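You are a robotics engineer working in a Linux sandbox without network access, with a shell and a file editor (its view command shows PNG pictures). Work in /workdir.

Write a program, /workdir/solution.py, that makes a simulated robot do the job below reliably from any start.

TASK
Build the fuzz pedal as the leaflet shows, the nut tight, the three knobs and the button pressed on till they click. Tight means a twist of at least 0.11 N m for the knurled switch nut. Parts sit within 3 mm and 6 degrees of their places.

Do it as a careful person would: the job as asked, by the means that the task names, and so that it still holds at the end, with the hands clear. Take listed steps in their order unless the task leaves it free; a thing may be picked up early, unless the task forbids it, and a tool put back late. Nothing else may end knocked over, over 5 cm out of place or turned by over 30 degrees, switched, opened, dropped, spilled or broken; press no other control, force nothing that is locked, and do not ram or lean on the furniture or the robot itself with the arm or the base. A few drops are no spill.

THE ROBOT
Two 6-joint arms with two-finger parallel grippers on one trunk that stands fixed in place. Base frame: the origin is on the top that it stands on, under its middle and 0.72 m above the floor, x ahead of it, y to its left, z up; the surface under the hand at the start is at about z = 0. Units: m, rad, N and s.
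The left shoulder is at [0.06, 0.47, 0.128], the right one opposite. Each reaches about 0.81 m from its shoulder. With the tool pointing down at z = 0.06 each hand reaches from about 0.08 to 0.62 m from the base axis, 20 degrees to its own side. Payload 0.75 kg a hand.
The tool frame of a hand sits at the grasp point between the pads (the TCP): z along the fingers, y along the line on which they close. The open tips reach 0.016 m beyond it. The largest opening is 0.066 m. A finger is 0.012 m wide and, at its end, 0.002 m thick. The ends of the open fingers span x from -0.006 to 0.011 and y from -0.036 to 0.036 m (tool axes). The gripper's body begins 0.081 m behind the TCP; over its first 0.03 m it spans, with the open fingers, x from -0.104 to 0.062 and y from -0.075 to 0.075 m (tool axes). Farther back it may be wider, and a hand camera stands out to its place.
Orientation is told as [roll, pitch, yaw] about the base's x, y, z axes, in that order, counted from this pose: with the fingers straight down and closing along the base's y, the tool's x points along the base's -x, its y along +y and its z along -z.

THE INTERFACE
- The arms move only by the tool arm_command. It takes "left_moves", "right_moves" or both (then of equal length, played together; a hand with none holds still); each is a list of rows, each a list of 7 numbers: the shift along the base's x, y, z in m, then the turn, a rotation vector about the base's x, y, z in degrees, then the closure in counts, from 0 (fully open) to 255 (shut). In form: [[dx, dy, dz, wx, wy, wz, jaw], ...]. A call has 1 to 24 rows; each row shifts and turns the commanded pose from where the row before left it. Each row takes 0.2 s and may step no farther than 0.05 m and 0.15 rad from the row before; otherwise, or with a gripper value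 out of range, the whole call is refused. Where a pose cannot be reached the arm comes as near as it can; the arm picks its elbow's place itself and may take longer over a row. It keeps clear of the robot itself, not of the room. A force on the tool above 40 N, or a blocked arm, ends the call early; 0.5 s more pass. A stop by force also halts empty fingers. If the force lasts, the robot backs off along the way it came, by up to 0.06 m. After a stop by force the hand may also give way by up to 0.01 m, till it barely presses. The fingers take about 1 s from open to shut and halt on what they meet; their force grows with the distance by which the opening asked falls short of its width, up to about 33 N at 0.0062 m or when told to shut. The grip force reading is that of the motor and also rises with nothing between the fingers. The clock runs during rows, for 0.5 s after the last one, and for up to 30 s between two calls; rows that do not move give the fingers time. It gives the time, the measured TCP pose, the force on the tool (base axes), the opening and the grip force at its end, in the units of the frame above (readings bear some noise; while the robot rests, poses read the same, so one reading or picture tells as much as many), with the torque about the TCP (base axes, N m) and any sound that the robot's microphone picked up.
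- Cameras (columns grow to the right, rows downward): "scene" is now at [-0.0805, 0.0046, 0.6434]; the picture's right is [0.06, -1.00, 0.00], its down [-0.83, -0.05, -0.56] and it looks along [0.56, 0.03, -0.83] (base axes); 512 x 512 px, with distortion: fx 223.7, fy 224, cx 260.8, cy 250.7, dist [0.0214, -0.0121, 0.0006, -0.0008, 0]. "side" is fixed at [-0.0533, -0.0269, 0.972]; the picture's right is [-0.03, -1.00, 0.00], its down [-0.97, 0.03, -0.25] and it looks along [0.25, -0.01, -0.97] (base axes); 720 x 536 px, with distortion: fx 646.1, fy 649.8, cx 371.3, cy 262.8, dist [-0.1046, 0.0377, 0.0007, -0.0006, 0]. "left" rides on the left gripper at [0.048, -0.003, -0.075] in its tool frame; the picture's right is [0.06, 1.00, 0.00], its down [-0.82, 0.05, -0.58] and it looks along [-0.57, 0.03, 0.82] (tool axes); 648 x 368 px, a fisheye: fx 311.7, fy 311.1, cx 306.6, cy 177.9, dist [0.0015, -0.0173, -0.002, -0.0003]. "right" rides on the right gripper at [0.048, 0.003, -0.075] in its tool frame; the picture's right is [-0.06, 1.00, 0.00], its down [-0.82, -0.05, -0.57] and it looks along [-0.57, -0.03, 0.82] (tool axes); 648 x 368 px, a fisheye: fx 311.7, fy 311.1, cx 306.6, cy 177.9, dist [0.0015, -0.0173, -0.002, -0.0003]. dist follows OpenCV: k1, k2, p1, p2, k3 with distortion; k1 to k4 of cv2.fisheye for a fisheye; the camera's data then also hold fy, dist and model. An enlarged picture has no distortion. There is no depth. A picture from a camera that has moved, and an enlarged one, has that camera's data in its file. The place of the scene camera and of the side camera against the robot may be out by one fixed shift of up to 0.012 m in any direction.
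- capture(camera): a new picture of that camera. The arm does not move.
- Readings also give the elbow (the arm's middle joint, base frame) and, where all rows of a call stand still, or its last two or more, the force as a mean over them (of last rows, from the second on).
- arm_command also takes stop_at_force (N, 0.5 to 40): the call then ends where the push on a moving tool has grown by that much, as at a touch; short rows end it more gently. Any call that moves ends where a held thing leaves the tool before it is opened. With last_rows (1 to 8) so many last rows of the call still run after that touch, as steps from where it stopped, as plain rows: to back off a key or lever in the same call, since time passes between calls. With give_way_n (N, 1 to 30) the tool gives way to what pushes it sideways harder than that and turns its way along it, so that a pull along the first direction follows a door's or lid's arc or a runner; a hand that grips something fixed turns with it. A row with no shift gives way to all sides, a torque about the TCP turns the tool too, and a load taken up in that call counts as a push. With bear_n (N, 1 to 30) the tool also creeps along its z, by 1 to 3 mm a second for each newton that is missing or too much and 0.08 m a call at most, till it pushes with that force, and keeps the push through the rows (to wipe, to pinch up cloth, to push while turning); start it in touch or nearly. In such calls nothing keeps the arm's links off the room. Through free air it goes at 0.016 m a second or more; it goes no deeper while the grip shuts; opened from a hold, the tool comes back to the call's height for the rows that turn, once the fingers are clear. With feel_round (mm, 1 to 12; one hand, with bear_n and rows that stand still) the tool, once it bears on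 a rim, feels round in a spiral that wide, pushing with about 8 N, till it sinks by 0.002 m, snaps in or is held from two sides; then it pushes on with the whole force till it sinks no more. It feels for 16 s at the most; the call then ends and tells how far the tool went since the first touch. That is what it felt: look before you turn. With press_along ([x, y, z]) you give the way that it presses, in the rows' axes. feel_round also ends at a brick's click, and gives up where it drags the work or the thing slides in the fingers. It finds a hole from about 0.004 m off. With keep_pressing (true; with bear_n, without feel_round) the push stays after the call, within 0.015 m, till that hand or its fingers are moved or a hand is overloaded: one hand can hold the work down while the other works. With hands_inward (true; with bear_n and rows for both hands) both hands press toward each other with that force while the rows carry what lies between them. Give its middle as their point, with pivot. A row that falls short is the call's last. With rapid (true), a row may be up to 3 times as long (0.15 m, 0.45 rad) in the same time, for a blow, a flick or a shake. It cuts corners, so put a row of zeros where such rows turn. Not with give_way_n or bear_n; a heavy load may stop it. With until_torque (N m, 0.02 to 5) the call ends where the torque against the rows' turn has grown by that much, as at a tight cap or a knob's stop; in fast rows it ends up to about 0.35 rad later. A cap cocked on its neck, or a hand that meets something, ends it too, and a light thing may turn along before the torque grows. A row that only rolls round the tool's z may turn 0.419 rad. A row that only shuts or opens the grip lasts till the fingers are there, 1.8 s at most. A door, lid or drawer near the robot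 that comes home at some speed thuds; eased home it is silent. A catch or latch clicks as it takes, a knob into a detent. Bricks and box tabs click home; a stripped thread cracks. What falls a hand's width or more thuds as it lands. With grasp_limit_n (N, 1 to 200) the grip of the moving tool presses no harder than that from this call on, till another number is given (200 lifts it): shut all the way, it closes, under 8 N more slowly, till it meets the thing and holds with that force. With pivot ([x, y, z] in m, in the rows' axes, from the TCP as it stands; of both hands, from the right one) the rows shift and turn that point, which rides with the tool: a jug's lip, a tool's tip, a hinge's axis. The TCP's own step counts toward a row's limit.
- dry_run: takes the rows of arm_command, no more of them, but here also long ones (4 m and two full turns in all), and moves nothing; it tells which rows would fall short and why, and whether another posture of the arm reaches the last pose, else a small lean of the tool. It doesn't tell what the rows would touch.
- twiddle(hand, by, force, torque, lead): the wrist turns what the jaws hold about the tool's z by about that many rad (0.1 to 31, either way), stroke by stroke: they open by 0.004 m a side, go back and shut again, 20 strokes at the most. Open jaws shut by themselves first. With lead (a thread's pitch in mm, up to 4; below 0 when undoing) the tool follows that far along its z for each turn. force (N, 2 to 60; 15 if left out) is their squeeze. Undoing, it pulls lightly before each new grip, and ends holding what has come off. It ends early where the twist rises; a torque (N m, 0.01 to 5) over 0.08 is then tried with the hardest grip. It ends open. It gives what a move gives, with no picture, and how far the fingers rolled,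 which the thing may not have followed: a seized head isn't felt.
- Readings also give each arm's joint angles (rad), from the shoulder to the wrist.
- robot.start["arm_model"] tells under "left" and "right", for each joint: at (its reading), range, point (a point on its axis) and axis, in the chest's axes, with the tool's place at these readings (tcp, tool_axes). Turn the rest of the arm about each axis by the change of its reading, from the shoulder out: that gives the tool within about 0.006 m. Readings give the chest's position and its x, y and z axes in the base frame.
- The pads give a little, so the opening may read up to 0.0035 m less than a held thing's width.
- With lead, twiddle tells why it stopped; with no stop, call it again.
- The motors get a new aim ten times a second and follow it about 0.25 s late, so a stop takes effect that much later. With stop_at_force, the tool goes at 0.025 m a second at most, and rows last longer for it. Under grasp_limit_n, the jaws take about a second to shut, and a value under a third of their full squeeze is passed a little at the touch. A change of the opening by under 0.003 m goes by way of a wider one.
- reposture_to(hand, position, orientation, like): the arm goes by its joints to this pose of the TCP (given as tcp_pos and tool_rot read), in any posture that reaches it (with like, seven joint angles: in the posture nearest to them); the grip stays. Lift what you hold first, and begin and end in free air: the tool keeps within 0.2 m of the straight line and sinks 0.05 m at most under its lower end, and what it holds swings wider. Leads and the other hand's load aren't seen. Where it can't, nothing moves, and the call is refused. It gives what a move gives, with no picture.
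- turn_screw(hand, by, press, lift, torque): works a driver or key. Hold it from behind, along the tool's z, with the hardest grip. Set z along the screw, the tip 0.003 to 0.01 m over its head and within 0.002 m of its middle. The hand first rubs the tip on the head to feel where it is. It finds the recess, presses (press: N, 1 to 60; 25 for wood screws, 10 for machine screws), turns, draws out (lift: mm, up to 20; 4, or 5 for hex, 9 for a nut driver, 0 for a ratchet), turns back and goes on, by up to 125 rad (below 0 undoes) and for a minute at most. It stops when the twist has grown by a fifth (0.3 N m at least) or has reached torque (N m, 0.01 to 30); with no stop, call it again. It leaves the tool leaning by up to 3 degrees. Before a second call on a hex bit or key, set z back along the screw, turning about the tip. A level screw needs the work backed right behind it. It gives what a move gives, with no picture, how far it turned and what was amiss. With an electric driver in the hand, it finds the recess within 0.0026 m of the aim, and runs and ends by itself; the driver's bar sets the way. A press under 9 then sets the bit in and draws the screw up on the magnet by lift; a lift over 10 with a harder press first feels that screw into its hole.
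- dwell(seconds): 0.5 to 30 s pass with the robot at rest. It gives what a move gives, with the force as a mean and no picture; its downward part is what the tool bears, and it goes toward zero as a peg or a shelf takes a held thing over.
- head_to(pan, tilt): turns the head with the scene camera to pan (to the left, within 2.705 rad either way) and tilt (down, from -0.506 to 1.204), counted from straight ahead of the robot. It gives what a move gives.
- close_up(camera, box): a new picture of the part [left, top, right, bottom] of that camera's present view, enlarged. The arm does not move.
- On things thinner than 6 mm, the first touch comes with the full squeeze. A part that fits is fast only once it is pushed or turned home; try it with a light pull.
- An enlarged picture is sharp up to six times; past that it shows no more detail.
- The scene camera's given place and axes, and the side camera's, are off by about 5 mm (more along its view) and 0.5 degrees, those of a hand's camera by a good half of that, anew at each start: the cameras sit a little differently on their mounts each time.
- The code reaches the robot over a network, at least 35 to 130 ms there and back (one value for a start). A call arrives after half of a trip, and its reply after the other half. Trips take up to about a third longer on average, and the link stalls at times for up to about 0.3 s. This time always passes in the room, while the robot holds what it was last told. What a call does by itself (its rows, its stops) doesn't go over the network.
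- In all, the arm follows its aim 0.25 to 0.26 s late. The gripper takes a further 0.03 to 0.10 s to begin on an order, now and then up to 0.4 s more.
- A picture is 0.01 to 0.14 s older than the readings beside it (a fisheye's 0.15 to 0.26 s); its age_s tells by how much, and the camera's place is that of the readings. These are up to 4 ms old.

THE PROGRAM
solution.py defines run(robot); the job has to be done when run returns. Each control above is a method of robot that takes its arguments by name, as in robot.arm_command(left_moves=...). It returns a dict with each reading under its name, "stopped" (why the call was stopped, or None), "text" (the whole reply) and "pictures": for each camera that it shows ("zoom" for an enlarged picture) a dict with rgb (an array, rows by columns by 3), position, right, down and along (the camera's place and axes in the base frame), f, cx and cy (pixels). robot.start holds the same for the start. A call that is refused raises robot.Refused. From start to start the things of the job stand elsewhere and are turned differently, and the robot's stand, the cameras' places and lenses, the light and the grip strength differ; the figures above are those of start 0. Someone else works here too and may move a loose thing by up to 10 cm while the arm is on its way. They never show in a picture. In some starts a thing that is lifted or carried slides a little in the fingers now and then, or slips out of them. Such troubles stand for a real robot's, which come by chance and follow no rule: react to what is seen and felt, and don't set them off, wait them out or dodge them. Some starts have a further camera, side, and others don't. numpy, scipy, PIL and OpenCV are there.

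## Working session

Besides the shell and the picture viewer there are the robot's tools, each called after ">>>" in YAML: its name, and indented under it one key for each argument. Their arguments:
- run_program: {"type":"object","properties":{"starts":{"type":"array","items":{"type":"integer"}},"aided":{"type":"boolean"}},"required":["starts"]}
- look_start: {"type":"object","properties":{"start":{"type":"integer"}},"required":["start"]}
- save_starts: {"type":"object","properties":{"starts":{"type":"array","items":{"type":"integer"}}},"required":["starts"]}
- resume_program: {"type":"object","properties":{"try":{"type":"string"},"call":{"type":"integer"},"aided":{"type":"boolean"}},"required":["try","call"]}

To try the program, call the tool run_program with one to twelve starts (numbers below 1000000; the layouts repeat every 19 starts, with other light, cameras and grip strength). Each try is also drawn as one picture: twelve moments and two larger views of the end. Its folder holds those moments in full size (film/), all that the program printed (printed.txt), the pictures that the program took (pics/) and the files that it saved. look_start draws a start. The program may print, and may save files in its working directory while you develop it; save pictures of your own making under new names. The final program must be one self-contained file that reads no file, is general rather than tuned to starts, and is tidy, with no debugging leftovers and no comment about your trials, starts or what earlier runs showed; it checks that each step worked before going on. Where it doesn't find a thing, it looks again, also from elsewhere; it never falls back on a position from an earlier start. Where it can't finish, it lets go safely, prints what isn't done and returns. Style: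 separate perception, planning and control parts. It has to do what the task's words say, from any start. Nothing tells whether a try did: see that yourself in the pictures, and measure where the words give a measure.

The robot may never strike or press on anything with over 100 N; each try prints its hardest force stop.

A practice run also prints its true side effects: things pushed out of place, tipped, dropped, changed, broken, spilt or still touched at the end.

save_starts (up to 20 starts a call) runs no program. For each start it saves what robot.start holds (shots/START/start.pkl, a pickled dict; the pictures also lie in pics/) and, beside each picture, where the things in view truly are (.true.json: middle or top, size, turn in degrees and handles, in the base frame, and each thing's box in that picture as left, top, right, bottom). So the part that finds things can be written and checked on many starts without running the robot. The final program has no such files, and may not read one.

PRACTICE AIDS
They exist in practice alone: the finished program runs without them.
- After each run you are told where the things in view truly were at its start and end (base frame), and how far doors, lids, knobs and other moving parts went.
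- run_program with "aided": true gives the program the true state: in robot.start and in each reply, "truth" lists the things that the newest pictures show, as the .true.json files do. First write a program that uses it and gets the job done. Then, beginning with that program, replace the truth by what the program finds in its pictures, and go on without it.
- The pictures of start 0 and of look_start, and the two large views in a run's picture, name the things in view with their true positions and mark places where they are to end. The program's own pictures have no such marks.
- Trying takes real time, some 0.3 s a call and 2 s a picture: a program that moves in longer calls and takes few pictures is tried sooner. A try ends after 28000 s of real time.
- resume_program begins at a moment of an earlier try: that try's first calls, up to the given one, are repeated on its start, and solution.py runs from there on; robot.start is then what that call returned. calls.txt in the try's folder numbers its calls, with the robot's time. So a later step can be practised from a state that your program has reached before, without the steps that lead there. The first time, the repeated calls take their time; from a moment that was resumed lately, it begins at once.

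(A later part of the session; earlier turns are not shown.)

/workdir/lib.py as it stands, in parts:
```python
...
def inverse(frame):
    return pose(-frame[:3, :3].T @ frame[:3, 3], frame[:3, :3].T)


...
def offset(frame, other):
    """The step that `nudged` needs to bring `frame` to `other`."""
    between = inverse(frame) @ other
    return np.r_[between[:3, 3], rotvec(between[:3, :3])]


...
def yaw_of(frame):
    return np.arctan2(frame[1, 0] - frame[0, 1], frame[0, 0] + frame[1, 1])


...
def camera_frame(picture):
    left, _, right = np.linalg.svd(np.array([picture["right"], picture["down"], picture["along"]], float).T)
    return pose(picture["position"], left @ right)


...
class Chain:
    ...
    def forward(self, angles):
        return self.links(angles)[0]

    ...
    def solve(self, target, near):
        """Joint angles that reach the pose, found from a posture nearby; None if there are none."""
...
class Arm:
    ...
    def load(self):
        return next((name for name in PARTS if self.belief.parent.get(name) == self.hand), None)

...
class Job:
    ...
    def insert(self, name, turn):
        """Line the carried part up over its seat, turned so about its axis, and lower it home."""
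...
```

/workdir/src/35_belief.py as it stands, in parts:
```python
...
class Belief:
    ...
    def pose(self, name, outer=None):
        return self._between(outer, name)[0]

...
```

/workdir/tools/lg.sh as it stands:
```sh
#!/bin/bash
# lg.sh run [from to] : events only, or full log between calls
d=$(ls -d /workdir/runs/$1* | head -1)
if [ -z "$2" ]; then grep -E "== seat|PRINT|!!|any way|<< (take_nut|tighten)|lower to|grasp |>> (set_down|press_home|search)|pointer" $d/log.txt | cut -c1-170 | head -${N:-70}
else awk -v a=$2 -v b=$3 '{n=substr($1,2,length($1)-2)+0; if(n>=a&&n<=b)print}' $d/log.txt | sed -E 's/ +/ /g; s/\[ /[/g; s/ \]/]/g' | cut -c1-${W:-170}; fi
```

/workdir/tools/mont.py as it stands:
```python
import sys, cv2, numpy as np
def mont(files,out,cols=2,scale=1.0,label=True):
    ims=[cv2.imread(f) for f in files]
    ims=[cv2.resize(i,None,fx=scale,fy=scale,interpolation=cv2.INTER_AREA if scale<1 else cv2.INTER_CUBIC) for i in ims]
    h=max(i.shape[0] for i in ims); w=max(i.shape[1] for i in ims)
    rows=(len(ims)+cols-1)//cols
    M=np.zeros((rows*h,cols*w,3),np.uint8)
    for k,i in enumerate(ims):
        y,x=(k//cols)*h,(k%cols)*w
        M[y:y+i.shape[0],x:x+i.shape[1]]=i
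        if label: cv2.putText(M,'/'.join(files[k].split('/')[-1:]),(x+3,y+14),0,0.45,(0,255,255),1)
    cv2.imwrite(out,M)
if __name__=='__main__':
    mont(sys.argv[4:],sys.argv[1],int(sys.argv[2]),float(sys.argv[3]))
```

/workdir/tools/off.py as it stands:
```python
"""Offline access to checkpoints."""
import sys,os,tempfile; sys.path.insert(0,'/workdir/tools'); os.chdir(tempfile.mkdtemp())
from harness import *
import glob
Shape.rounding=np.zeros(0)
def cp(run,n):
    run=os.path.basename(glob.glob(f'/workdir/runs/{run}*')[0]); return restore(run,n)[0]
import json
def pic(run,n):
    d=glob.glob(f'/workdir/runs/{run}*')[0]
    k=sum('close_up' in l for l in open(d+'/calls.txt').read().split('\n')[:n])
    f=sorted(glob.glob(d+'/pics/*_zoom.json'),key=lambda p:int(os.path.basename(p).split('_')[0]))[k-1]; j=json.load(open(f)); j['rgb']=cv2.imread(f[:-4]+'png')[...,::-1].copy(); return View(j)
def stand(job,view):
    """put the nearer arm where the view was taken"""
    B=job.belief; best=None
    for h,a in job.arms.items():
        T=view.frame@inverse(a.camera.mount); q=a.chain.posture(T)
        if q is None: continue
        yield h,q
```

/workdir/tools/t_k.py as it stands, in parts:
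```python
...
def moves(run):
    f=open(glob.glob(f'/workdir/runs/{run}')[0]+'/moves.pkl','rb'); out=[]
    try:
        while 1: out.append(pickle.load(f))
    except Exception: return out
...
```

```bash
cd /workdir; W=175 tools/lg.sh 050_start61 149 205 | grep -v "push"; grep -h "!! moved" runs/050_start*/log.txt | cut -c1-150
```

```text
[149] t=234 r 10 [19.9 32.9 28.8] p [163.5 -24.5 94.1] F [-3.7, -13.3, -3.2] Tz -0.04 w 62.2 0.0 
[150] fit battery 0.91 147 chi 2 f1385 innov [-0. 2.3 -1.8 0.2 -0.2 0.1] sd [2.3 2. 1.4 0.4 0.6 0.6] 0.1s
[150] grasp battery ('right', 'cost 3.0 open 62 z in part', array([0., 0., -1.]), 'cam side', array([-0.5, -0.8])) 0.3s
[151] t=237 r 6 [5. -1.8 -49.1] p [171.5 -24.4 48.8] F [1.1, 1.1, 5.4] Tz 0.01 w 62.2 0.0 
[152] fit battery 0.94 150 chi 2 f1146 innov [-0.5 1.3 -0.5 -0. -0.2 0.] sd [1.1 1.5 1.1 0.3 0.4 0.3] 0.1s
[153] t=239 r 5 [-0.8 -1.7 -10.8] p [169.4 -25.6 38.6] F [0.6, 1.3, 5.1] Tz -0.01 w 62.2 0.0 
[154] t=241 r 6 [2. -0.3 -16.3] p [170.3 -26. 21.6] F [0.2, 1.9, 5.0] Tz -0.12 w 62.2 0.0 
[155] fit battery 0.95 149 chi 0 f959 innov [-0.6 0.5 -0.3 -0.2 -0. -0.] sd [0.9 1.3 1.1 1.5 1.5 1.5] 0.1s
[156] t=242 r 3 [-1. 1. 3.9] p [170.5 -26.3 19.2] F [2.0, 8.7, 1.5] Tz -0.04 w 62.2 0.1 
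[157] t=244 r 1 [0. 0. 0.] p [169.8 -26.6 19.2] F [1.0, 5.1, 0.3] Tz -0.05 w 47.0 32.9 
[158] t=246 r 7 [-0.2 2.2 50.3] p [169.3 -27.2 58.5] F [0.4, 0.8, -7.6] Tz 0.02 w 47.0 32.9 
[158] == step battery t=246
[158] >> deliver battery
[159] fit battery 0.93 134 chi 0 f950 innov [0.1 -0.5 0.5 0.1 0.1 -0.1] sd [1.2 1.4 1.2 3.4 3.4 3.4] 0.1s
[159] >> insert battery
[160] t=250 r 18 [45.5 42.9 20.9] p [214.2 19. 91.] F [-4.1, -15.7, -3.4] Tz -0.02 w 47.0 32.7 
[161] fit base 0.79 133 chi 3 f1108 innov [-0.2 0.6 2.1 0.2 0.1 -0.1] sd [2. 1.9 1.3 0.3 0.4 1.1] 0.1s
[162] fit battery 0.90 129 chi 0 f1038 innov [-0. -0. -0. 0.1 0.1 -0.] sd [0.5 0.5 0.6 1.5 1.5 1.5] 0.1s
[163] t=253 r 9 [-1.6 -0.3 -58.1] p [215.2 18.9 37.7] F [0.9, 1.1, 5.0] Tz -0.04 w 47.0 32.7 
[163] lower from [-0.4 -0.2 11.8 -0.1 0.1 0.3]
[164] t=254 r 3 [-0.1 -0.3 -2.8] p [215.8 17.5 34.] F [0.7, -1.0, 3.4] Tz -0.01 w 47.0 33.0 
[164] lower to 8.0 [0.5 1.3 8.1 0.2 -0. -0.4]
[165] fit base 0.83 155 chi 2 f550 innov [-0.2 0.9 -0.2 0.6 -0. -0.1] sd [1.7 1.3 1.1 0.3 0.3 1.] 0.1s
[166] fit battery 0.89 129 chi 0 f1038 innov [-0. -0. -0. -0.1 0.1 -0.] sd [0.5 0.5 0.6 1.5 1.5 1.5] 0.2s
[167] t=256 r 3 [0.9 2.3 1.2] p [215.6 17.5 32.2] F [-3.4, -12.4, 0.7] Tz -0.05 w 47.0 33.0 
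[168] t=257 r 3 [-0.4 0.6 0.3] p [215.7 18.8 32.7] F [-3.6, -16.1, 0.0] Tz -0.05 w 47.0 32.8 
[168] lined up battery True [-0.3 -0.1 7.1 -0. 0. -0.2] true [-0.4 1.9 9.5 0. 0. 0.] tilt 0
[168] lower from [-0.3 -0.1 7.1 -0. 0. -0.2]
[169] t=258 r 3 [0.5 -2.5 -6.3] p [215.9 18.7 29.] F [-2.4, -4.4, 2.6] Tz 0.06 w 47.0 33.0 
[169] lower to 4.0 [-0.3 0.1 3.4 0. -0.1 0.2]
[170] fit battery 0.90 100 chi 0 f1044 innov [0. 0.1 0.1 0.3 -0.2 0.1] sd [0.5 0.5 0.6 1.5 1.5 1.5] 0.1s
[170] lower from [0.2 1.9 3.3 0.3 -0.4 0.4]
[171] t=260 r 3 [-1.3 1.6 3.] p [215.2 19.3 28.1] F [1.5, 6.7, 3.2] Tz 0.03 w 47.0 32.8 
[172] t=261 r 3 [2.8 -1.3 -0.1] p [215.3 19.7 28.2] F [4.5, 14.2, 6.0] Tz -0.1 w 47.0 33.1 
[173] t=262 r 3 [-0.4 -1.2 -6.6] p [215.3 19.7 28.1] F [1.3, 4.1, 7.2] Tz 0.0 w 47.0 33.3 
[173] lower to HELD -8.0 [-1.2 -0.8 2.5 -0.1 0.6 -0.1]
[174] t=263 r 2 [-0.8 3.3 11.3] p [215.3 19.7 28.3] F [1.7, 5.2, -1.3] Tz -0.02 w 47.0 32.5 
[175] fit base 0.83 159 chi 0 f530 innov [0.1 0.6 0.2 0.2 0. -0.] sd [1.6 1.4 1. 0.2 0.3 1.] 0.1s
[176] fit battery 0.89 99 chi 0 f1038 innov [0. 0.1 0.1 0.3 -0.1 -0.] sd [0.5 0.5 0.6 1.5 1.5 1.5] 0.2s
[177] t=265 r 3 [0. -1.9 -5.4] p [214. 18.1 28.3] F [-1.8, -3.8, 0.9] Tz 0.02 w 47.0 32.4 
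[178] t=266 r 3 [3. 0.3 5.6] p [215.6 18.3 28.3] F [2.4, 11.2, 0.0] Tz -0.03 w 47.0 33.0 
[178] lower from [-0.1 -0.2 2.6 -0. 0.1 -0.1]
[179] t=267 r 3 [-1.6 -1.7 -11.8] p [215.9 18.6 28.2] F [-1.5, -6.8, 5.4] Tz 0.04 w 47.0 33.0 
[180] t=268 r 3 [0.3 0.9 -0.1] p [215.9 18.7 28.2] F [-3.6, -8.0, 7.0] Tz 0.01 w 47.0 33.7 
[181] t=269 r 3 [-0.5 -0.2 -0.8] p [216. 18.8 28.2] F [-2.4, -7.5, 7.6] Tz 0.02 w 47.0 32.9 
[182] t=270 r 3 [-0.2 -0.1 -1.] p [216. 18.8 28.2] F [-1.8, -7.7, 8.7] Tz 0.01 w 47.0 32.6 
[183] t=272 r 3 [-0.2 -0.2 -1.] p [216.2 19.3 28.3] F [-1.7, -4.6, 9.2] Tz 0.03 w 47.0 32.9 
[184] t=273 r 3 [0.1 -1.2 -1.] p [216.2 19.4 28.2] F [0.4, 2.1, 12.0] Tz -0.02 w 47.0 33.4 
[184] lower to HELD 0.0 [-1.5 -0.2 2.6 -0.1 0.4 0.1]
[185] t=274 r 2 [1.2 3.3 10.] p [216.3 19.5 28.4] F [-1.0, -4.9, 2.6] Tz 0.01 w 47.0 33.5 
[186] fit base 0.81 155 chi 0 f532 innov [-0.1 0.2 -0.1 0.2 0.1 -0.] sd [1.5 1.4 0.9 0.2 0.3 1.] 0.1s
[187] fit battery 0.88 98 chi 0 f1038 innov [-0. 0.1 0. 0.4 0. -0.] sd [0.5 0.5 0.6 1.5 1.5 1.5] 0.1s
[188] t=275 r 3 [-1.8 -1.3 -5.2] p [216.3 19.6 28.3] F [-0.9, -3.3, 7.1] Tz 0.02 w 47.0 33.3 
[189] t=276 r 3 [2.2 -1.5 4.6] p [216. 18.8 28.3] F [-1.0, -5.6, 0.9] Tz 0.0 w 47.0 33.0 
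[190] t=278 r 3 [-0.3 -1.2 -1.] p [216.1 18.6 27.9] F [1.1, 4.6, 2.6] Tz 0.06 w 47.0 32.2 
[191] t=279 r 3 [0.1 0.5 1.] p [216. 18.1 27.9] F [-1.5, -3.8, 0.9] Tz 0.07 w 47.0 32.5 
[191] lower from [-0.1 0.3 2.4 0.2 -0.1 0.2]
[192] t=280 r 3 [-0.4 -1.1 -9.7] p [215.9 18.5 27.3] F [-1.5, -3.2, 10.5] Tz 0.0 w 47.0 32.6 
[192] lower to HELD 0.0 [-0.4 -0.1 1.8 -0.3 0.1 -0.2]
[193] t=281 r 2 [-0.1 2.2 9.1] p [215.5 17.5 27.3] F [-2.3, -6.8, 1.5] Tz 0.0 w 47.0 32.7 
[194] fit base 0.83 162 chi 0 f520 innov [-0.1 0.1 -0.1 0.1 0. 0.] sd [1.5 1.3 0.8 0.2 0.3 1.] 0.2s
[195] fit battery 0.89 99 chi 4 f1038 innov [-0. 0.4 0.3 2.8 0.1 -0.1] sd [0.5 0.5 0.6 1.5 1.5 1.5] 0.1s
[196] t=282 r 3 [1.9 0. -0.] p [216.8 18.6 27.9] F [2.4, 7.4, 4.5] Tz 0.03 w 47.0 32.4 
[197] t=284 r 3 [-2.2 -1.2 1.3] p [216.8 18.6 27.9] F [4.3, 16.8, 4.4] Tz 0.04 w 47.0 33.0 
[198] t=285 r 3 [-0. -0. 0.1] p [216.8 18.5 27.9] F [4.4, 14.6, 4.3] Tz 0.05 w 47.0 32.4 
[199] t=286 r 3 [-0.3 -0.2 -0.3] p [216.8 18.4 27.9] F [5.0, 13.3, 2.7] Tz 0.02 w 47.0 32.9 
[199] lower from [-0.8 0.5 2.6 0.1 -0. -0.2]
[200] t=287 r 3 [-0.1 0.2 -2.5] p [216.8 18.3 27.9] F [4.8, 12.8, 7.3] Tz 0.02 w 47.0 32.8 
[201] t=288 r 3 [-0.8 -0.9 -5.7] p [216.6 18.3 27.5] F [0.5, 4.1, 9.4] Tz -0.05 w 47.0 33.0 
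[201] lower to HELD 0.0 [-0.8 0.2 2.1 -0.3 0.4 0.]
[202] t=289 r 2 [1.9 1.6 9.3] p [216.6 18.3 27.7] F [3.0, 8.6, 1.8] Tz 0.01 w 47.0 32.6 
[203] fit base 0.83 159 chi 0 f523 innov [-0.1 0.8 0.1 0.2 0.1 0.1] sd [1.5 1.5 0.9 0.2 0.3 1.1] 0.2s
[204] fit battery 0.91 100 chi 2 f1038 innov [0. 0.4 0.3 1.8 -0.2 0.1] sd [0.5 0.5 0.6 1.5 1.5 1.5] 0.2s
[205] t=291 r 3 [0.8 -0.6 -0.1] p [217.1 18.1 28.] F [3.7, 11.9, 2.2] Tz 0.02 w 47.0 32.6 
[85] !! moved case board [0.205, 0.23, 0.008] -90.0 -> [0.207, 0.228, 0.008] -90.0
[301] !! moved pedal leaflet [0.554, 0.03, 0.133] -90.0 -> [0.556, 0.03, 0.133] -91.0
```

```bash
cd /workdir; grep -h "lined up battery\|== seat battery" runs/050_start61/log.txt runs/050_start59/log.txt | cut -c1-150; echo; for r in runs/050_start* runs/045_start*; do echo $r $(grep "grasp battery" $r/log.txt | tail -1 | cut -c20-125) $(grep -c "lined up battery" $r/log.txt); grep "lined up battery" $r/log.txt | tail -1 | cut -c25-150; done; a=runs/050_start61/ov; python3 tools/mont.py v/m.png 2 1 $a/165.jpg $a/166.jpg $a/175.jpg $a/176.jpg
```

```text
[168]    lined up battery True [-0.3 -0.1  7.1 -0.   0.  -0.2] true [-0.4  1.9  9.5  0.   0.   0. ] tilt 0
[219]    lined up battery True [-0.1 -0.5  6.6 -0.   0.1 -0.2] true [0.5 2.4 9.5 0.  0.  0. ] tilt 0
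[272]    lined up battery True [ 0.7 -0.3  5.8 -0.1 -0.6  0.4] true [1.2 2.9 8.5 0.  0.  0. ] tilt 1
[322]    lined up battery True [ 0.4  0.7  5.8 -0.1 -0.   0.4] true [1.6 4.3 7.5 0.  0.  1. ] tilt 0
[398]    lined up battery True [ 0.3 -0.5  6.7 -0.2 -0.   0.4] true [1.7 2.  9.5 0.  0.  1. ] tilt 0
[448]    lined up battery True [ 0.1 -0.4  7.6 -0.1 -0.1  0. ] true [ 1.2  2.9 10.5  0.   0.   0. ] tilt 0
[491]    lined up battery True [ 0.7  0.4  5.6  0.  -0.4  0.1] true [0.8 3.8 8.5 0.  0.  1. ] tilt 0
[537]    lined up battery True [ 0.1  0.6  6.8  0.1  0.1 -0. ] true [0.8 3.8 8.5 0.  0.  0. ] tilt 0
[616]    lined up battery True [ 0.1 -0.2  6.5  0.1  0.   0.2] true [1.2 2.9 9.5 0.  0.  1. ] tilt 0
[661]    lined up battery True [ 0.2  0.4  7.1  0.1 -0.5  0.1] true [0.7 3.8 9.5 0.  0.  0. ] tilt 0
[708]    lined up battery True [ 0.3 -0.3  7.5  0.1 -0.   0. ] true [ 1.1  2.9 10.5  0.   0.   0. ] tilt 0
[727] == seat battery clicked False [-0.5  1.  -0.   9.1  0.1 -0.1] true [-0.2  1.1  3.5  0.   0.   0. ] tilt 9 False
[749]    lined up battery True [-0.7 -0.1  7.3 -0.   0.2  0.2] true [-0.6 -0.3  9.5  0.   0.   0. ] tilt 1
[768] == seat battery clicked False [ 0.1 -0.9 -0.8 -0.1 -0.1  0. ] true [ 0.8 -0.7  1.5  0.   0.   0. ] tilt 0 True
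[121]    lined up battery True [ 0.  -0.6  7.2 -0.5 -0.  -0.1] true [-1.6  1.   8.5  0.   0.   0. ] tilt 1
[159]    lined up battery True [-0.3  0.6  8.3 -0.1 -0.  -0.1] true [-0.6  1.   9.5  0.   0.   0. ] tilt 1
[197]    lined up battery True [ 0.   0.4  6.4 -0.5  0.2  0. ] true [-1.6  0.   6.5  0.   0.   0. ] tilt 1
[236]    lined up battery True [-0.3  0.1  7.  -0.5  0.1 -0.2] true [-1.6  0.   7.5  0.   0.   0. ] tilt 1
[309]    lined up battery True [ 0.1 -0.6  6.2 -0.2  0.1  0.1] true [-0.6  0.   8.5  0.   0.   0. ] tilt 0
[328] == seat battery clicked False [-0.9  1.3 -0.7 -0.1 -0.   0.1] true [-1.6  1.   1.5  0.   0.   0. ] tilt 0 True

runs/050_start57 ery ('right', 'cost 2.7 open 62 z in part', array([ 0. , 0.17, -0.98]), 'cam side', array([-0.4, -0.9])) 1
y True [0.5 0.5 7.6 0.1 0.4 0.1] true [ 1.1 -0.1  9.5  0.   0.   0. ] tilt 1
runs/050_start59 ery ('right', 'cost 2.5 open 62 z in part', array([ 0., 0., -1.]), 'cam side', array([1., 0.])) 0.2s 5
y True [ 0.1 -0.6  6.2 -0.2  0.1  0.1] true [-0.6  0.   8.5  0.   0.   0. ] tilt 0
runs/050_start61 ery ('left', 'cost 1.9 open 62 z in part', array([ 0., 0., -1.]), 'cam side', array([-0.9, 0.5])) 0.1s 12
y True [-0.7 -0.1  7.3 -0.   0.2  0.2] true [-0.6 -0.3  9.5  0.   0.   0. ] tilt 1
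runs/050_start62 ry ('left', 'cost 2.8 open 62 z in part', array([-0. , -0.17, -0.98]), 'cam side', array([0., 1.])) 0.2s 1
y True [-0.1 -0.6  7.3  0.1 -0.4  0.1] true [ 0.4 -0.  10.5  0.   0.   0. ] tilt 0
runs/050_start64 ery ('right', 'cost 2.8 open 62 z in part', array([ 0., 0., -1.]), 'cam side', array([-0.4, 0.9])) 0.2s 1
y True [ 0.5 -0.2  8.1 -0.1  0.1 -0.1] true [-0.2  0.  10.5  0.   0.   0. ] tilt 0
runs/050_start66 ery ('left', 'cost 2.7 open 62 z in part', array([-0. , -0.17, -0.98]), 'cam side', array([-0.4, 0.9])) 1
y True [-0.3  0.4  6.7  0.1 -0.1  0.3] true [0.5 2.  8.5 0.  0.  0. ] tilt 0
runs/050_start68 ry ('right', 'cost 2.5 open 62 z in part', array([ 0., 0., -1.]), 'cam side', array([-0.7, -0.7])) 0.2s 1
y True [ 0.4 -0.1  5.3 -0.1 -0.3  0. ] true [-0.4 -1.7  7.5  0.   0.   0. ] tilt 0
runs/050_start71 ery ('left', 'cost 1.5 open 62 z in part', array([ 0., 0., -1.]), 'cam side', array([0.5, 0.9])) 0.1s 1
y True [-0.5  0.4  8.1 -0.2  0.4 -0.1] true [-0.9  1.1 10.5  0.   0.   0. ] tilt 1
runs/045_start57 ry ('left', 'cost 3.7 open 62 z in part', array([-0. , -0.17, -0.98]), 'cam side', array([0.1, 1. ])) 0.5 1
 True [ 0.  -0.   7.   0.1 -0.1 -0. ] true [-1.1  0.2  9.5  0.   0.  -1. ] tilt 0
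runs/045_start58 ry ('left', 'cost 4.6 open 62 z in part', array([ 0., 0., -1.]), 'cam side', array([-0.9, -0.4])) 0.9s 1
 True [-0.4  0.   8.9 -0.4 -0.5  0. ] true [-1.1  1.  11.5  0.   0.   0. ] tilt 1
runs/045_start59 ry ('left', 'cost 2.0 open 62 z in part', array([ 0., 0., -1.]), 'cam side', array([ 0.1, -1. ])) 0.2s 1
y True [-0.3 -0.4  8.3 -0.2 -0.2 -0.5] true [-0.6  0.  10.5  0.   0.   0. ] tilt 1
runs/045_start61 ry ('left', 'cost 2.0 open 62 z in part', array([ 0., 0., -1.]), 'cam side', array([-0.3, 1. ])) 0.1s 1
 True [-0.4 -0.1  6.9 -0.2  0.1  0.1] true [-0.   1.1  9.5  0.   0.   0. ] tilt 0
runs/045_start62 ry ('left', 'cost 1.8 open 62 z in part', array([ 0., 0., -1.]), 'cam side', array([0.5, 0.9])) 0.3s 1
 True [ 0.3 -0.1  6.4 -0.   0.1  0.1] true [0.6 0.  8.5 0.  0.  0. ] tilt 0
runs/045_start64 ry ('left', 'cost 1.3 open 62 z in part', array([ 0., 0., -1.]), 'cam side', array([0.7, 0.7])) 0.3s 1
 True [ 0.1 -0.5  6.9  0.  -0.4  0.1] true [0.6 1.  9.5 0.  0.  0. ] tilt 0
runs/045_start66 ry ('left', 'cost 5.8 open 62 z in part', array([ 0., 0., -1.]), 'cam side', array([-0.6, 0.8])) 3.6s 1
y True [ 0.7  0.2  5.9  0.3 -0.   0.1] true [1.4 1.  8.5 0.  0.  0. ] tilt 0
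runs/045_start72 ry ('right', 'cost 1.5 open 62 z in part', array([ 0., 0., -1.]), 'cam side', array([-0.8, 0.6])) 0.2s 1
 True [ 0.  -0.1  5.8 -0.1 -0.1  0.2] true [ 0.3 -0.8  8.5  0.   0.   1. ] tilt 0
runs/045_start75 ry ('left', 'cost 4.5 open 62 z in part', array([ 0., 0., -1.]), 'cam side', array([-0.6, -0.8])) 0.6s 2
y True [-0.6 -0.1  7.5 -0.1  0.2  0.2] true [-0.4 -1.  10.5  0.   0.   0. ] tilt 0
runs/045_start87 ry ('right', 'cost 4.7 open 62 z in part', array([-0. , -0.17, -0.98]), 'cam side', array([ 0.2, -1. ])) 1
 True [-0.6  0.2  5.8 -0.2  0.2  0.2] true [-0.6  1.   8.5  0.   0.   0. ] tilt 0
```

View /workdir/v/m.png

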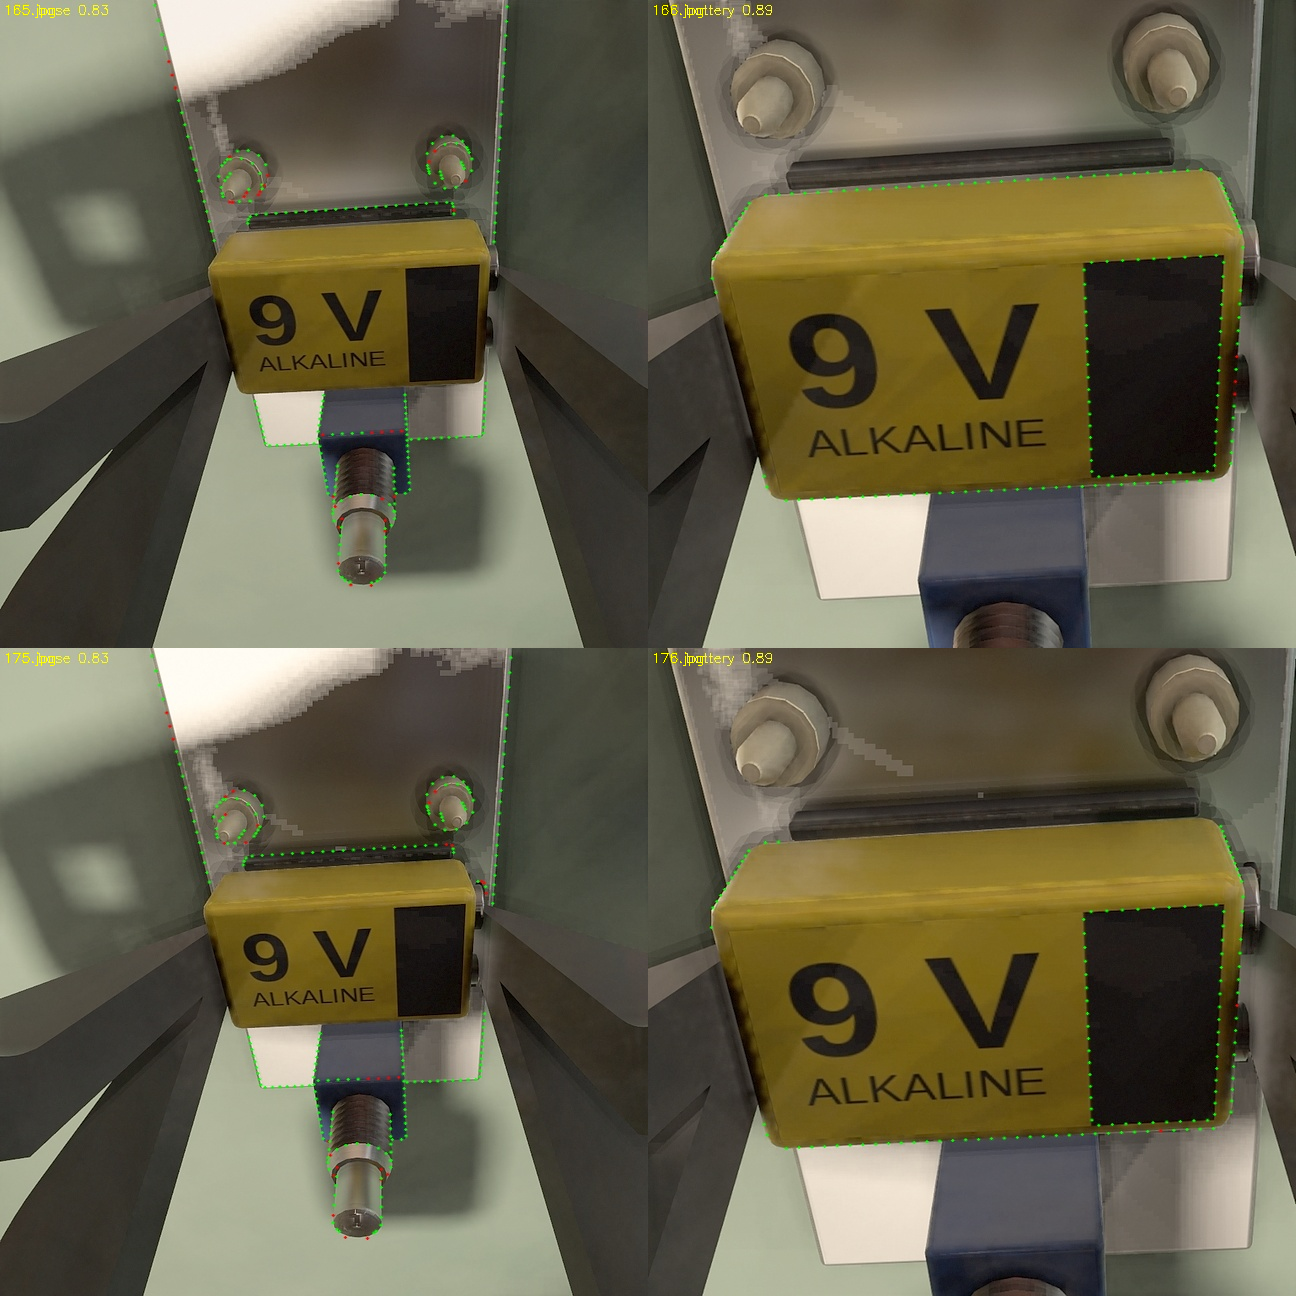

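```bash
cd /workdir; cat > tools/t_mount.py <<'E'
import sys; sys.path.insert(0,'/workdir/tools')
from off import *
for d in sorted(glob.glob(f'/workdir/runs/{sys.argv[1]}*')):
    run=os.path.basename(d); job=cp(run,0); moves=[]
    with open(d+'/moves.pkl','rb') as f:
        try:
            while True: moves.append(pickle.load(f))
        except EOFError: pass
    calls=open(d+'/calls.txt').read().split('\n'); zs=sorted(glob.glob(d+'/pics/*_zoom.json'),key=lambda p:int(os.path.basename(p).split('_')[0]))
    k=0; last={m['n']+1:m for m in moves}; out={h:[] for h in HANDS}
    for n,l in enumerate(calls,1):
        if 'close_up' in l:
            k+=1
            if n-1 in last and k<=len(zs):
                m=last[n-1]; a=job.arms[m['h']]; j=json.load(open(zs[k-1]))
                e=offset(a.chain.forward(m['q1']),camera_frame(j)@inverse(a.camera.mount))
                if np.abs(e[:3]).max()<.02: out[m['h']].append(np.r_[e[:3]/MM,e[3:]/DEG])
    for h in HANDS:
        o=np.array(out[h])
        if len(o): print(run,h,len(o),'median',np.median(o,0),'sd',o.std(0))
E
python3 tools/t_mount.py 050; python3 tools/t_mount.py 049; ls runs/050_start61/pics | head -5; cat runs/050_start61/pics/$(ls runs/050_start61/pics | grep zoom.json | sed -n 40p)
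```

```text
050_start57 left 35 median [ 0.05 -0.17 -0.16 -0.08  0.04 -0.01] sd [0.35 0.17 0.18 0.04 0.04 0.03]
050_start57 right 34 median [-0.12 -1.27  0.24  0.    0.06 -0.03] sd [0.49 0.8  0.13 0.04 0.06 0.03]
050_start59 left 71 median [-0.16  0.14 -0.24  0.03  0.02 -0.08] sd [0.4  0.17 0.19 0.04 0.04 0.03]
050_start59 right 69 median [-1.26  1.17  0.24 -0.01 -0.02  0.09] sd [0.53 0.58 0.28 0.04 0.04 0.03]
050_start61 left 58 median [ 0.07  0.25 -0.32  0.02 -0.02 -0.05] sd [0.32 0.17 0.2  0.04 0.04 0.04]
050_start61 right 130 median [ 1.91  0.51 -0.08 -0.06  0.02 -0.02] sd [0.58 0.45 0.26 0.04 0.04 0.04]
050_start62 left 84 median [-0.1   0.06 -0.3   0.03  0.   -0.02] sd [0.34 0.2  0.19 0.08 0.07 0.04]
050_start62 right 8 median [-0.31  1.01 -0.46 -0.06 -0.02  0.02] sd [0.77 0.2  0.17 0.04 0.05 0.04]
050_start64 left 40 median [ 0.19  0.04 -0.    0.08 -0.03 -0.  ] sd [0.23 0.13 0.16 0.04 0.04 0.03]
050_start64 right 64 median [-0.6  -0.4   0.07 -0.03 -0.04 -0.01] sd [0.41 0.43 0.23 0.05 0.04 0.03]
050_start66 left 55 median [ 0.19  0.07  0.16  0.03 -0.03 -0.08] sd [0.28 0.21 0.17 0.04 0.05 0.03]
050_start66 right 14 median [-0.9  -0.39  0.5  -0.01 -0.    0.01] sd [0.43 0.49 0.16 0.05 0.03 0.02]
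050_start68 left 54 median [-0.07 -0.21 -0.06 -0.06 -0.04 -0.05] sd [0.39 0.17 0.2  0.05 0.05 0.04]
050_start68 right 21 median [-0.92  0.66 -0.15  0.    0.04 -0.03] sd [0.64 0.53 0.22 0.05 0.03 0.04]
050_start71 left 79 median [ 0.01  0.08  0.13  0.02 -0.01 -0.07] sd [0.27 0.18 0.17 0.05 0.05 0.03]
050_start71 right 26 median [ 0.94 -0.04 -0.02  0.04  0.01 -0.01] sd [0.51 0.78 0.27 0.03 0.05 0.03]
049_start57 left 28 median [-0.   -0.14 -0.15 -0.06  0.06  0.02] sd [0.49 0.15 0.19 0.06 0.04 0.03]
049_start57 right 33 median [-0.06 -1.35  0.18  0.    0.06 -0.03] sd [0.46 0.75 0.21 0.05 0.05 0.06]
049_start58 left 71 median [ 0.01 -0.03 -0.2   0.11  0.03 -0.03] sd [0.23 0.22 0.17 0.06 0.06 0.04]
049_start58 right 20 median [ 0.43 -0.66 -0.16  0.11 -0.05  0.02] sd [0.47 0.42 0.2  0.07 0.05 0.04]
049_start59 left 10 median [-0.16  0.13 -0.17  0.06  0.   -0.08] sd [0.49 0.15 0.21 0.05 0.05 0.03]
049_start59 right 9 median [-1.09  0.89  0.36 -0.05 -0.02  0.09] sd [0.72 0.31 0.26 0.03 0.04 0.02]
049_start61 left 14 median [ 0.05  0.24 -0.31  0.01 -0.04 -0.03] sd [0.14 0.17 0.18 0.04 0.03 0.02]
049_start61 right 3 median [ 1.66 -0.37 -0.13 -0.08  0.02 -0.06] sd [0.09 0.14 0.19 0.03 0.04 0.02]
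049_start62 left 14 median [-0.3  -0.   -0.16  0.04 -0.02  0.  ] sd [0.12 0.12 0.16 0.04 0.03 0.04]
049_start62 right 3 median [-0.41  1.28 -0.11 -0.06  0.02 -0.  ] sd [0.11 0.07 0.16 0.02 0.02 0.02]
049_start64 left 30 median [ 0.29  0.07  0.06  0.06 -0.03  0.01] sd [0.33 0.16 0.19 0.06 0.03 0.04]
049_start64 right 3 median [-0.77 -0.18  0.11 -0.06 -0.02 -0.04] sd [0.23 0.17 0.14 0.01 0.04 0.04]
049_start66 left 14 median [ 0.09  0.05  0.17  0.03 -0.04 -0.09] sd [0.2  0.09 0.12 0.04 0.05 0.06]
049_start66 right 3 median [-1.2  -0.07  0.4  -0.04 -0.04  0.01] sd [0.09 0.18 0.14 0.02 0.01 0.02]
049_start68 left 6 median [ 0.17 -0.26 -0.09 -0.04 -0.05 -0.06] sd [0.22 0.11 0.1  0.03 0.05 0.02]
049_start68 right 11 median [-0.81  0.83 -0.01  0.03  0.05 -0.05] sd [0.44 0.28 0.17 0.04 0.03 0.03]
000_left.json
000_left.png
000_right.json
000_right.png
000_scene.json
{"position": [0.184, 0.159, 0.1452], "right": [0.8961, 0.3766, 0.2346], "down": [0.2561, -0.8708, 0.4198], "along": [0.3624, -0.3161, -0.8768], "f": 943.7, "cx": 324.0, "cy": 475.4, "age_s": 0.207}
```

```bash
cd /workdir; cat > tools/t_mount.py <<'E'
import sys; sys.path.insert(0,'/workdir/tools')
from off import *
def data(d):
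    run=os.path.basename(d); job=cp(run,0); moves=[]
    with open(d+'/moves.pkl','rb') as f:
        try:
            while True: moves.append(pickle.load(f))
        except EOFError: pass
    calls=open(d+'/calls.txt').read().split('\n'); zs=sorted(glob.glob(d+'/pics/*_zoom.json'),key=lambda p:int(os.path.basename(p).split('_')[0]))
    k=0; last={m['n']+1:m for m in moves}; out={h:[] for h in HANDS}
    for n,l in enumerate(calls,1):
        if 'close_up' in l:
            k+=1
            if n-1 in last and k<=len(zs):
                m=last[n-1]; a=job.arms[m['h']]; j=json.load(open(zs[k-1]))
                A,C=a.chain.forward(m['q1']),camera_frame(j)@inverse(a.camera.mount)
                if np.abs(A-C)[:3,3].max()<.02: out[m['h']].append((n,A,C,m))
    return job,out
if __name__=='__main__':
  for d in sorted(glob.glob(f'/workdir/runs/{sys.argv[1]}*')):
    job,out=data(d)
    for h in HANDS:
        o=out[h]
        if len(o)<10: continue
        X=np.vstack([np.c_[np.eye(3),A[:3,:3]] for _,A,C,_ in o]); y=np.concatenate([(C-A)[:3,3]/MM for _,A,C,_ in o])
        w=np.linalg.solve(X.T@X+.05*np.eye(6),X.T@y); r=(y-X@w).reshape(-1,3)
        print(d[-8:],h,len(o),'world',w[:3],'tool',w[3:],'resid',r.std(0))
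        if len(sys.argv)>2 and h=='right':
            for (n,A,C,m),e in list(zip(o,r))[:30]: print('   ',n,A[:3,3]*1000,'yaw',round(yaw_of(A@pose(rotation=DOWN))/DEG),(C-A)[:3,3]/MM,e,m['still'])
E
python3 tools/t_mount.py 050; python3 tools/t_mount.py 050_start61 v; sed -n 1,121p src/35_belief.py
```

```text
_start57 left 35 world [ 0.09  0.11 -0.75] tool [-0.08 -0.23 -0.83] resid [0.15 0.15 0.16]
_start57 right 34 world [ 0.15  0.95 -0.26] tool [ 0.12 -0.53 -0.05] resid [0.18 0.12 0.14]
_start59 left 71 world [-0.16  0.01 -0.8 ] tool [-0.18  0.22 -0.93] resid [0.14 0.13 0.16]
_start59 right 69 world [-1.05 -0.21 -0.28] tool [-1.32  0.23  0.02] resid [0.15 0.15 0.19]
_start61 left 58 world [ 0.1  -0.12 -0.85] tool [ 0.13  0.23 -1.13] resid [0.14 0.15 0.17]
_start61 right 130 world [ 0.83 -0.56 -0.35] tool [ 0.97  0.45 -0.27] resid [0.15 0.17 0.15]
_start62 left 84 world [-0.2  -0.09 -0.69] tool [-0.18  0.16 -0.89] resid [0.15 0.13 0.15]
_start64 left 40 world [ 0.01  0.05 -0.4 ] tool [ 0.17  0.06 -0.37] resid [0.14 0.15 0.14]
_start64 right 64 world [-0.46  0.47 -0.22] tool [-0.38 -0.73 -0.26] resid [0.14 0.14 0.16]
_start66 left 55 world [-0.11  0.12 -0.9 ] tool [ 0.1   0.14 -0.71] resid [0.15 0.16 0.17]
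_start66 right 14 world [-0.54  0.44  0.06] tool [-0.63 -0.78  0.29] resid [0.13 0.13 0.14]
_start68 left 54 world [-0.14 -0.06 -0.76] tool [ 0.   -0.18 -0.75] resid [0.16 0.13 0.17]
_start68 right 21 world [-0.88  0.04 -0.35] tool [-0.78  0.13 -0.45] resid [0.15 0.13 0.17]
_start71 left 79 world [-0.   -0.15 -0.67] tool [ 0.05  0.12 -0.52] resid [0.15 0.14 0.14]
_start71 right 26 world [ 0.55 -0.73 -0.43] tool [ 0.51  0.6  -0.27] resid [0.15 0.16 0.19]
_start61 left 58 world [ 0.1  -0.12 -0.85] tool [ 0.13  0.23 -1.13] resid [0.14 0.15 0.17]
_start61 right 130 world [ 0.83 -0.56 -0.35] tool [ 0.97  0.45 -0.27] resid [0.15 0.17 0.15]
    27 [135.4  12.6 115. ] yaw 90 [ 0.47 -1.56 -0.36] [ 0.09 -0.01  0.15] 2
    69 [220.3 -24.5 114.1] yaw 90 [ 0.35 -1.42 -0.56] [-0.03  0.13 -0.04] 2
    101 [117.  -70.3  72.9] yaw -134 [ 1.16 -0.6   0.42] [-0.36 -0.07 -0.08] 2
    103 [138.7 -59.5  38.4] yaw -135 [ 1.74 -0.78  0.44] [ 0.22 -0.26 -0.06] 2
    106 [155.  -42.1  15.4] yaw -135 [ 1.74 -0.38  0.43] [ 0.22  0.15 -0.07] 2
    110 [156.3 -41.   51.9] yaw -135 [ 1.74 -0.53  0.54] [ 0.22 -0.01  0.04] 2
    112 [177.3 -54.1  50.7] yaw 179 [ 1.85 -1.15 -0.65] [ 0.14 -0.12  0.15] 2
    123 [207.2 -51.4  46.5] yaw 179 [ 1.74 -0.78 -0.63] [0.04 0.25 0.2 ] 2
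    126 [219.9 -49.7  78.4] yaw 0 [0.14 0.12 0.74] [-0.02  0.23  0.34] 2
    128 [198.  -48.1  48.2] yaw -1 [ 0.27 -0.1   0.5 ] [0.14 0.   0.13] 2
    131 [182.3 -49.8  19.1] yaw -1 [-0.16 -0.26  0.45] [-0.31 -0.16  0.06] 2
    135 [179.  -51.9  53.1] yaw -1 [ 0.29 -0.12  0.25] [ 0.14 -0.02 -0.13] 2
    137 [164.6 -31.4  61. ] yaw 57 [-0.11 -1.2  -0.85] [-0.04 -0.11 -0.13] 2
    148 [146.4 -54.9  60.6] yaw 56 [-0.21 -0.75 -0.78] [-0.14  0.34 -0.07] 2
    150 [163.5 -24.5  94.1] yaw 59 [-0.25 -1.24 -0.27] [-0.2  -0.09 -0.2 ] 2
    152 [171.5 -24.4  48.8] yaw 57 [-0.12 -1.18  0.02] [-0.04 -0.05  0.12] 2
    155 [170.3 -26.   21.6] yaw 57 [ 0.04 -1.24 -0.43] [ 0.12 -0.11 -0.33] 2
    159 [169.3 -27.2  58.5] yaw 57 [ 0.02 -0.97 -0.38] [ 0.1   0.16 -0.29] 2
    161 [214.2  19.   91. ] yaw 150 [ 1.48 -1.5   0.18] [ 0.04 -0.06  0.27] 2
    165 [215.8  17.5  34. ] yaw 150 [ 1.52 -1.33 -0.08] [0.09 0.12 0.01] 2
    170 [215.9  18.7  29. ] yaw 150 [ 1.23 -1.26 -0.14] [-0.21  0.18 -0.05] 2
    175 [215.3  19.7  28.3] yaw 150 [ 1.62 -1.71  0.02] [ 0.19 -0.26  0.12] 1
    186 [216.3  19.5  28.4] yaw 150 [ 1.37 -1.68 -0.44] [-0.07 -0.23 -0.33] 1
    194 [215.5  17.5  27.3] yaw 150 [ 1.29 -1.4  -0.19] [-0.14  0.04 -0.09] 1
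    203 [216.6  18.3  27.7] yaw 150 [ 1.4  -1.85 -0.32] [-0.04 -0.4  -0.16] 1
    213 [215.7  13.2  32.1] yaw 149 [ 1.39 -1.4  -0.06] [-0.05  0.06  0.1 ] 2
    216 [217.2  16.5  31.6] yaw 150 [ 1.41 -1.5  -0.09] [-0.04 -0.05  0.08] 2
    221 [217.1  17.2  30. ] yaw 150 [ 1.39 -1.33 -0.16] [-0.06  0.12  0.02] 2
    229 [216.7  18.3  27.8] yaw 150 [ 1.58 -1.68 -0.21] [ 0.14 -0.22 -0.03] 1
    238 [218.1  16.9  27.9] yaw 149 [ 1.54 -1.59  0.03] [ 0.1  -0.13  0.21] 1
# ======================================================================================
# Perception: one joint estimate of where hands, cameras and things truly are
# ======================================================================================

class Belief:
    """A Kalman filter over a tree of frames whose root, None, is the robot's base frame.

    A hand hangs on its arm's read joint angles plus two unknown errors for each joint: a lasting
    bias, and a play that changes whenever the joint turns.
    """

    BIAS = np.array([15, 20, 20, 40, 40, 40]) * 1e-3
    PLAY = np.array([1.2, 1.5, 2.0, 4.0, 4.0, 4.0]) * 1e-3

    def __init__(self):
        self.parent, self.local, self.block = {}, {}, {}
        self.shapes, self.chains, self.angles = {}, {}, {}
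        self.covariance = np.zeros((0, 0))
        self.berth = 0.0        # further room to leave round the microphone and the leaflets

    def add_arm(self, hand, chain, angles):
        self.chains[hand], self.angles[hand] = chain, angles
        self.place(hand + " bias", None, np.zeros(6), np.diag(self.BIAS ** 2))
        self.place(hand + " play", None, np.zeros(6), np.diag(self.PLAY ** 2))
        self.place(hand, None, pose(), spread(0.5 * MM, 0.15 * DEG))

    def place(self, name, parent, local, covariance):
        """Set a frame anew, forgetting what was known of it."""
        if name not in self.block:
            self.block[name] = slice(len(self.covariance), len(self.covariance) + 6)
            self.covariance = block_diag(self.covariance, covariance)
        block = self.block[name]
        self.covariance[block, :] = self.covariance[:, block] = 0
        self.covariance[block, block] = covariance
        self.parent[name], self.local[name] = parent, local

    def loosen(self, name, covariance):
        self.covariance[self.block[name], self.block[name]] += covariance

    def attach(self, name, parent):
        """Let a frame ride on another one from now on."""
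        local, slopes = self._between(parent, name)
        change = np.eye(len(self.covariance))
        change[self.block[name]] = slopes
        self.covariance = change @ self.covariance @ change.T
        self.parent[name], self.local[name] = parent, local

    def restate(self, name, change):
        """Replace a frame by one that is fixed to it, as when a part turns out to lie the other way round."""
        block, slopes = self.block[name], carried_over(change)
        self.local[name] = self.local[name] @ change
        self.covariance[block, :] = slopes @ self.covariance[block, :]
        self.covariance[:, block] = self.covariance[:, block] @ slopes.T

    def riders(self, name):
        """The things that ride on a frame."""
        return [other for other in self.shapes if self.parent[other] == name]

    def goes_with_hand(self, name):
        return name is not None and (name in HANDS or self.goes_with_hand(self.parent[name]))

    def arm_moved(self, hand, angles):
        kept = np.exp(-np.abs(angles - self.angles[hand]) / 0.04 - 0.02)
        block = self.block[hand + " play"]
        self.covariance[block, :] *= kept[:, None]
        self.covariance[:, block] *= kept
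        self.covariance[block, block] += np.diag((1 - kept ** 2) * self.PLAY ** 2)
        self.local[hand + " play"] *= kept
        self.angles[hand] = angles

    def true_chain(self, hand):
        """The arm's kinematics from read joint angles to where the fingers truly are."""
        chain = copy.copy(self.chains[hand])
        chain.zero = chain.zero - self.local[hand + " bias"] - self.local[hand + " play"]
        chain.tool = chain.tool @ self.local[hand]
        return chain

    def _frame(self, name):
        slopes = np.zeros((6, len(self.covariance)))
        if name is None:
            return pose(), slopes
        if name in self.chains:
            frame, by_joint = self.true_chain(name).jacobian(self.angles[name])
            slopes[:, self.block[name + " bias"]] = slopes[:, self.block[name + " play"]] = by_joint
        else:
            above, slopes = self._frame(self.parent[name])
            frame, slopes = above @ self.local[name], carried_over(self.local[name]) @ slopes
        slopes[:, self.block[name]] += np.eye(6)
        return frame, slopes

    def _between(self, outer, name):
        (first, first_slopes), (second, second_slopes) = self._frame(outer), self._frame(name)
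        between = inverse(first) @ second
        return between, second_slopes - carried_over(between) @ first_slopes

    def pose(self, name, outer=None):
        return self._between(outer, name)[0]

    def doubt(self, name, outer=None):
        slopes = self._between(outer, name)[1]
        return slopes @ self.covariance @ slopes.T

    def observe(self, name, outer, measured, information):
        """Take in a measurement of one frame's pose in another; it may leave directions open."""
        start, change = dict(self.local), np.zeros(len(self.covariance))
        for _ in range(3):
            between, slopes = self._between(outer, name)
            reach = self.covariance @ slopes.T
            gain = reach @ np.linalg.solve(np.eye(6) + information @ slopes @ reach, information)
            change = gain @ (offset(between, measured) + slopes @ change)
            for key, block in self.block.items():
                self.local[key] = start[key] + change[block] if start[key].ndim == 1 else nudged(start[key], change[block])
        self.covariance -= gain @ reach.T
        self.covariance = (self.covariance + self.covariance.T) / 2

    def observe_height(self, name, frame, doubt):
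        """Take in that a thing lies as high as this pose does."""
        upward = np.r_[frame[2, :3], 0, 0, 0]
        self.observe(name, None, frame, np.outer(upward, upward) / doubt ** 2)
```

```bash
cd /workdir; cat > /tmp/t.py <<'E'
import sys; sys.path.insert(0,'/workdir/tools')
from off import *
big=[];N=0
for d in sorted(glob.glob('/workdir/runs/050*'))+glob.glob('/workdir/runs/049_start58'):
    run=os.path.basename(d); job=cp(run,0); moves=[]
    with open(d+'/moves.pkl','rb') as f:
        try:
            while True: moves.append(pickle.load(f))
        except EOFError: pass
    calls=open(d+'/calls.txt').read().split('\n'); zs=sorted(glob.glob(d+'/pics/*_zoom.json'),key=lambda p:int(os.path.basename(p).split('_')[0]))
    k=0; last={m['n']+1:m for m in moves}; out={h:[] for h in HANDS}; m=None
    for n,l in enumerate(calls,1):
        m=last.get(n,m)
        if 'close_up' in l:
            k+=1
            if m and k<=len(zs):
                a=job.arms[m['h']]; j=json.load(open(zs[k-1])); A,C=a.chain.forward(m['q1']),camera_frame(j)@inverse(a.camera.mount)
                if np.abs(A-C)[:3,3].max()<.03: out[m['h']].append((n,A,C,m))
    for h,o in out.items():
        X=np.vstack([np.c_[np.eye(3),A[:3,:3]] for _,A,C,_ in o]); y=np.concatenate([(C-A)[:3,3]/MM for _,A,C,_ in o])
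        w=np.linalg.solve(X.T@X+.05*np.eye(6),X.T@y); r=(y-X@w).reshape(-1,3); N+=len(o)
        big+=[(np.linalg.norm(e),run,h,n,n-m['n']-1,e,m['o']) for (n,A,C,m),e in zip(o,r)]
print(N)
for b in sorted(big,key=lambda b:-b[0])[:8]: print(b)
print([b for b in big if b[-1]])
E
python3 /tmp/t.py
```

```text
1234
(np.float64(0.9985578568212516), '050_start59', 'left', 355, 2, array([ 0.18, -0.47,  0.86]), {})
(np.float64(0.8794086734644009), '050_start59', 'right', 272, 1, array([0.07, 0.11, 0.87]), {})
(np.float64(0.7659476502024631), '050_start71', 'right', 287, 2, array([-0.  ,  0.34,  0.69]), {})
(np.float64(0.6847310513715524), '050_start61', 'left', 1000, 1, array([-0.34, -0.15, -0.58]), {})
(np.float64(0.6709279569177231), '050_start57', 'left', 258, 2, array([ 0.08, -0.51,  0.42]), {})
(np.float64(0.6676285272370035), '050_start61', 'right', 248, 2, array([ 0.15,  0.5 , -0.41]), {})
(np.float64(0.6628561073197232), '050_start61', 'left', 740, 1, array([-0.04,  0.27,  0.6 ]), {})
(np.float64(0.6518568524967098), '050_start61', 'right', 685, 1, array([-0.58,  0.16, -0.26]), {})
[(np.float64(0.31222498856263575), '050_start57', 'right', 352, 1, array([-0.13, -0.1 , -0.27]), {'bear_n': 8, 'press_along': [0, 0, -1], 'feel_round': 3}), (np.float64(0.16635230878472676), '050_start57', 'right', 359, 1, array([ 0.13, -0.05, -0.09]), {'bear_n': 8, 'press_along': [0, 0, -1], 'feel_round': 2}), (np.float64(0.11074303457456626), '050_start64', 'right', 498, 1, array([-0.02, -0.05, -0.1 ]), {'bear_n': 8, 'press_along': [0, 0, -1], 'feel_round': 3})]
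```

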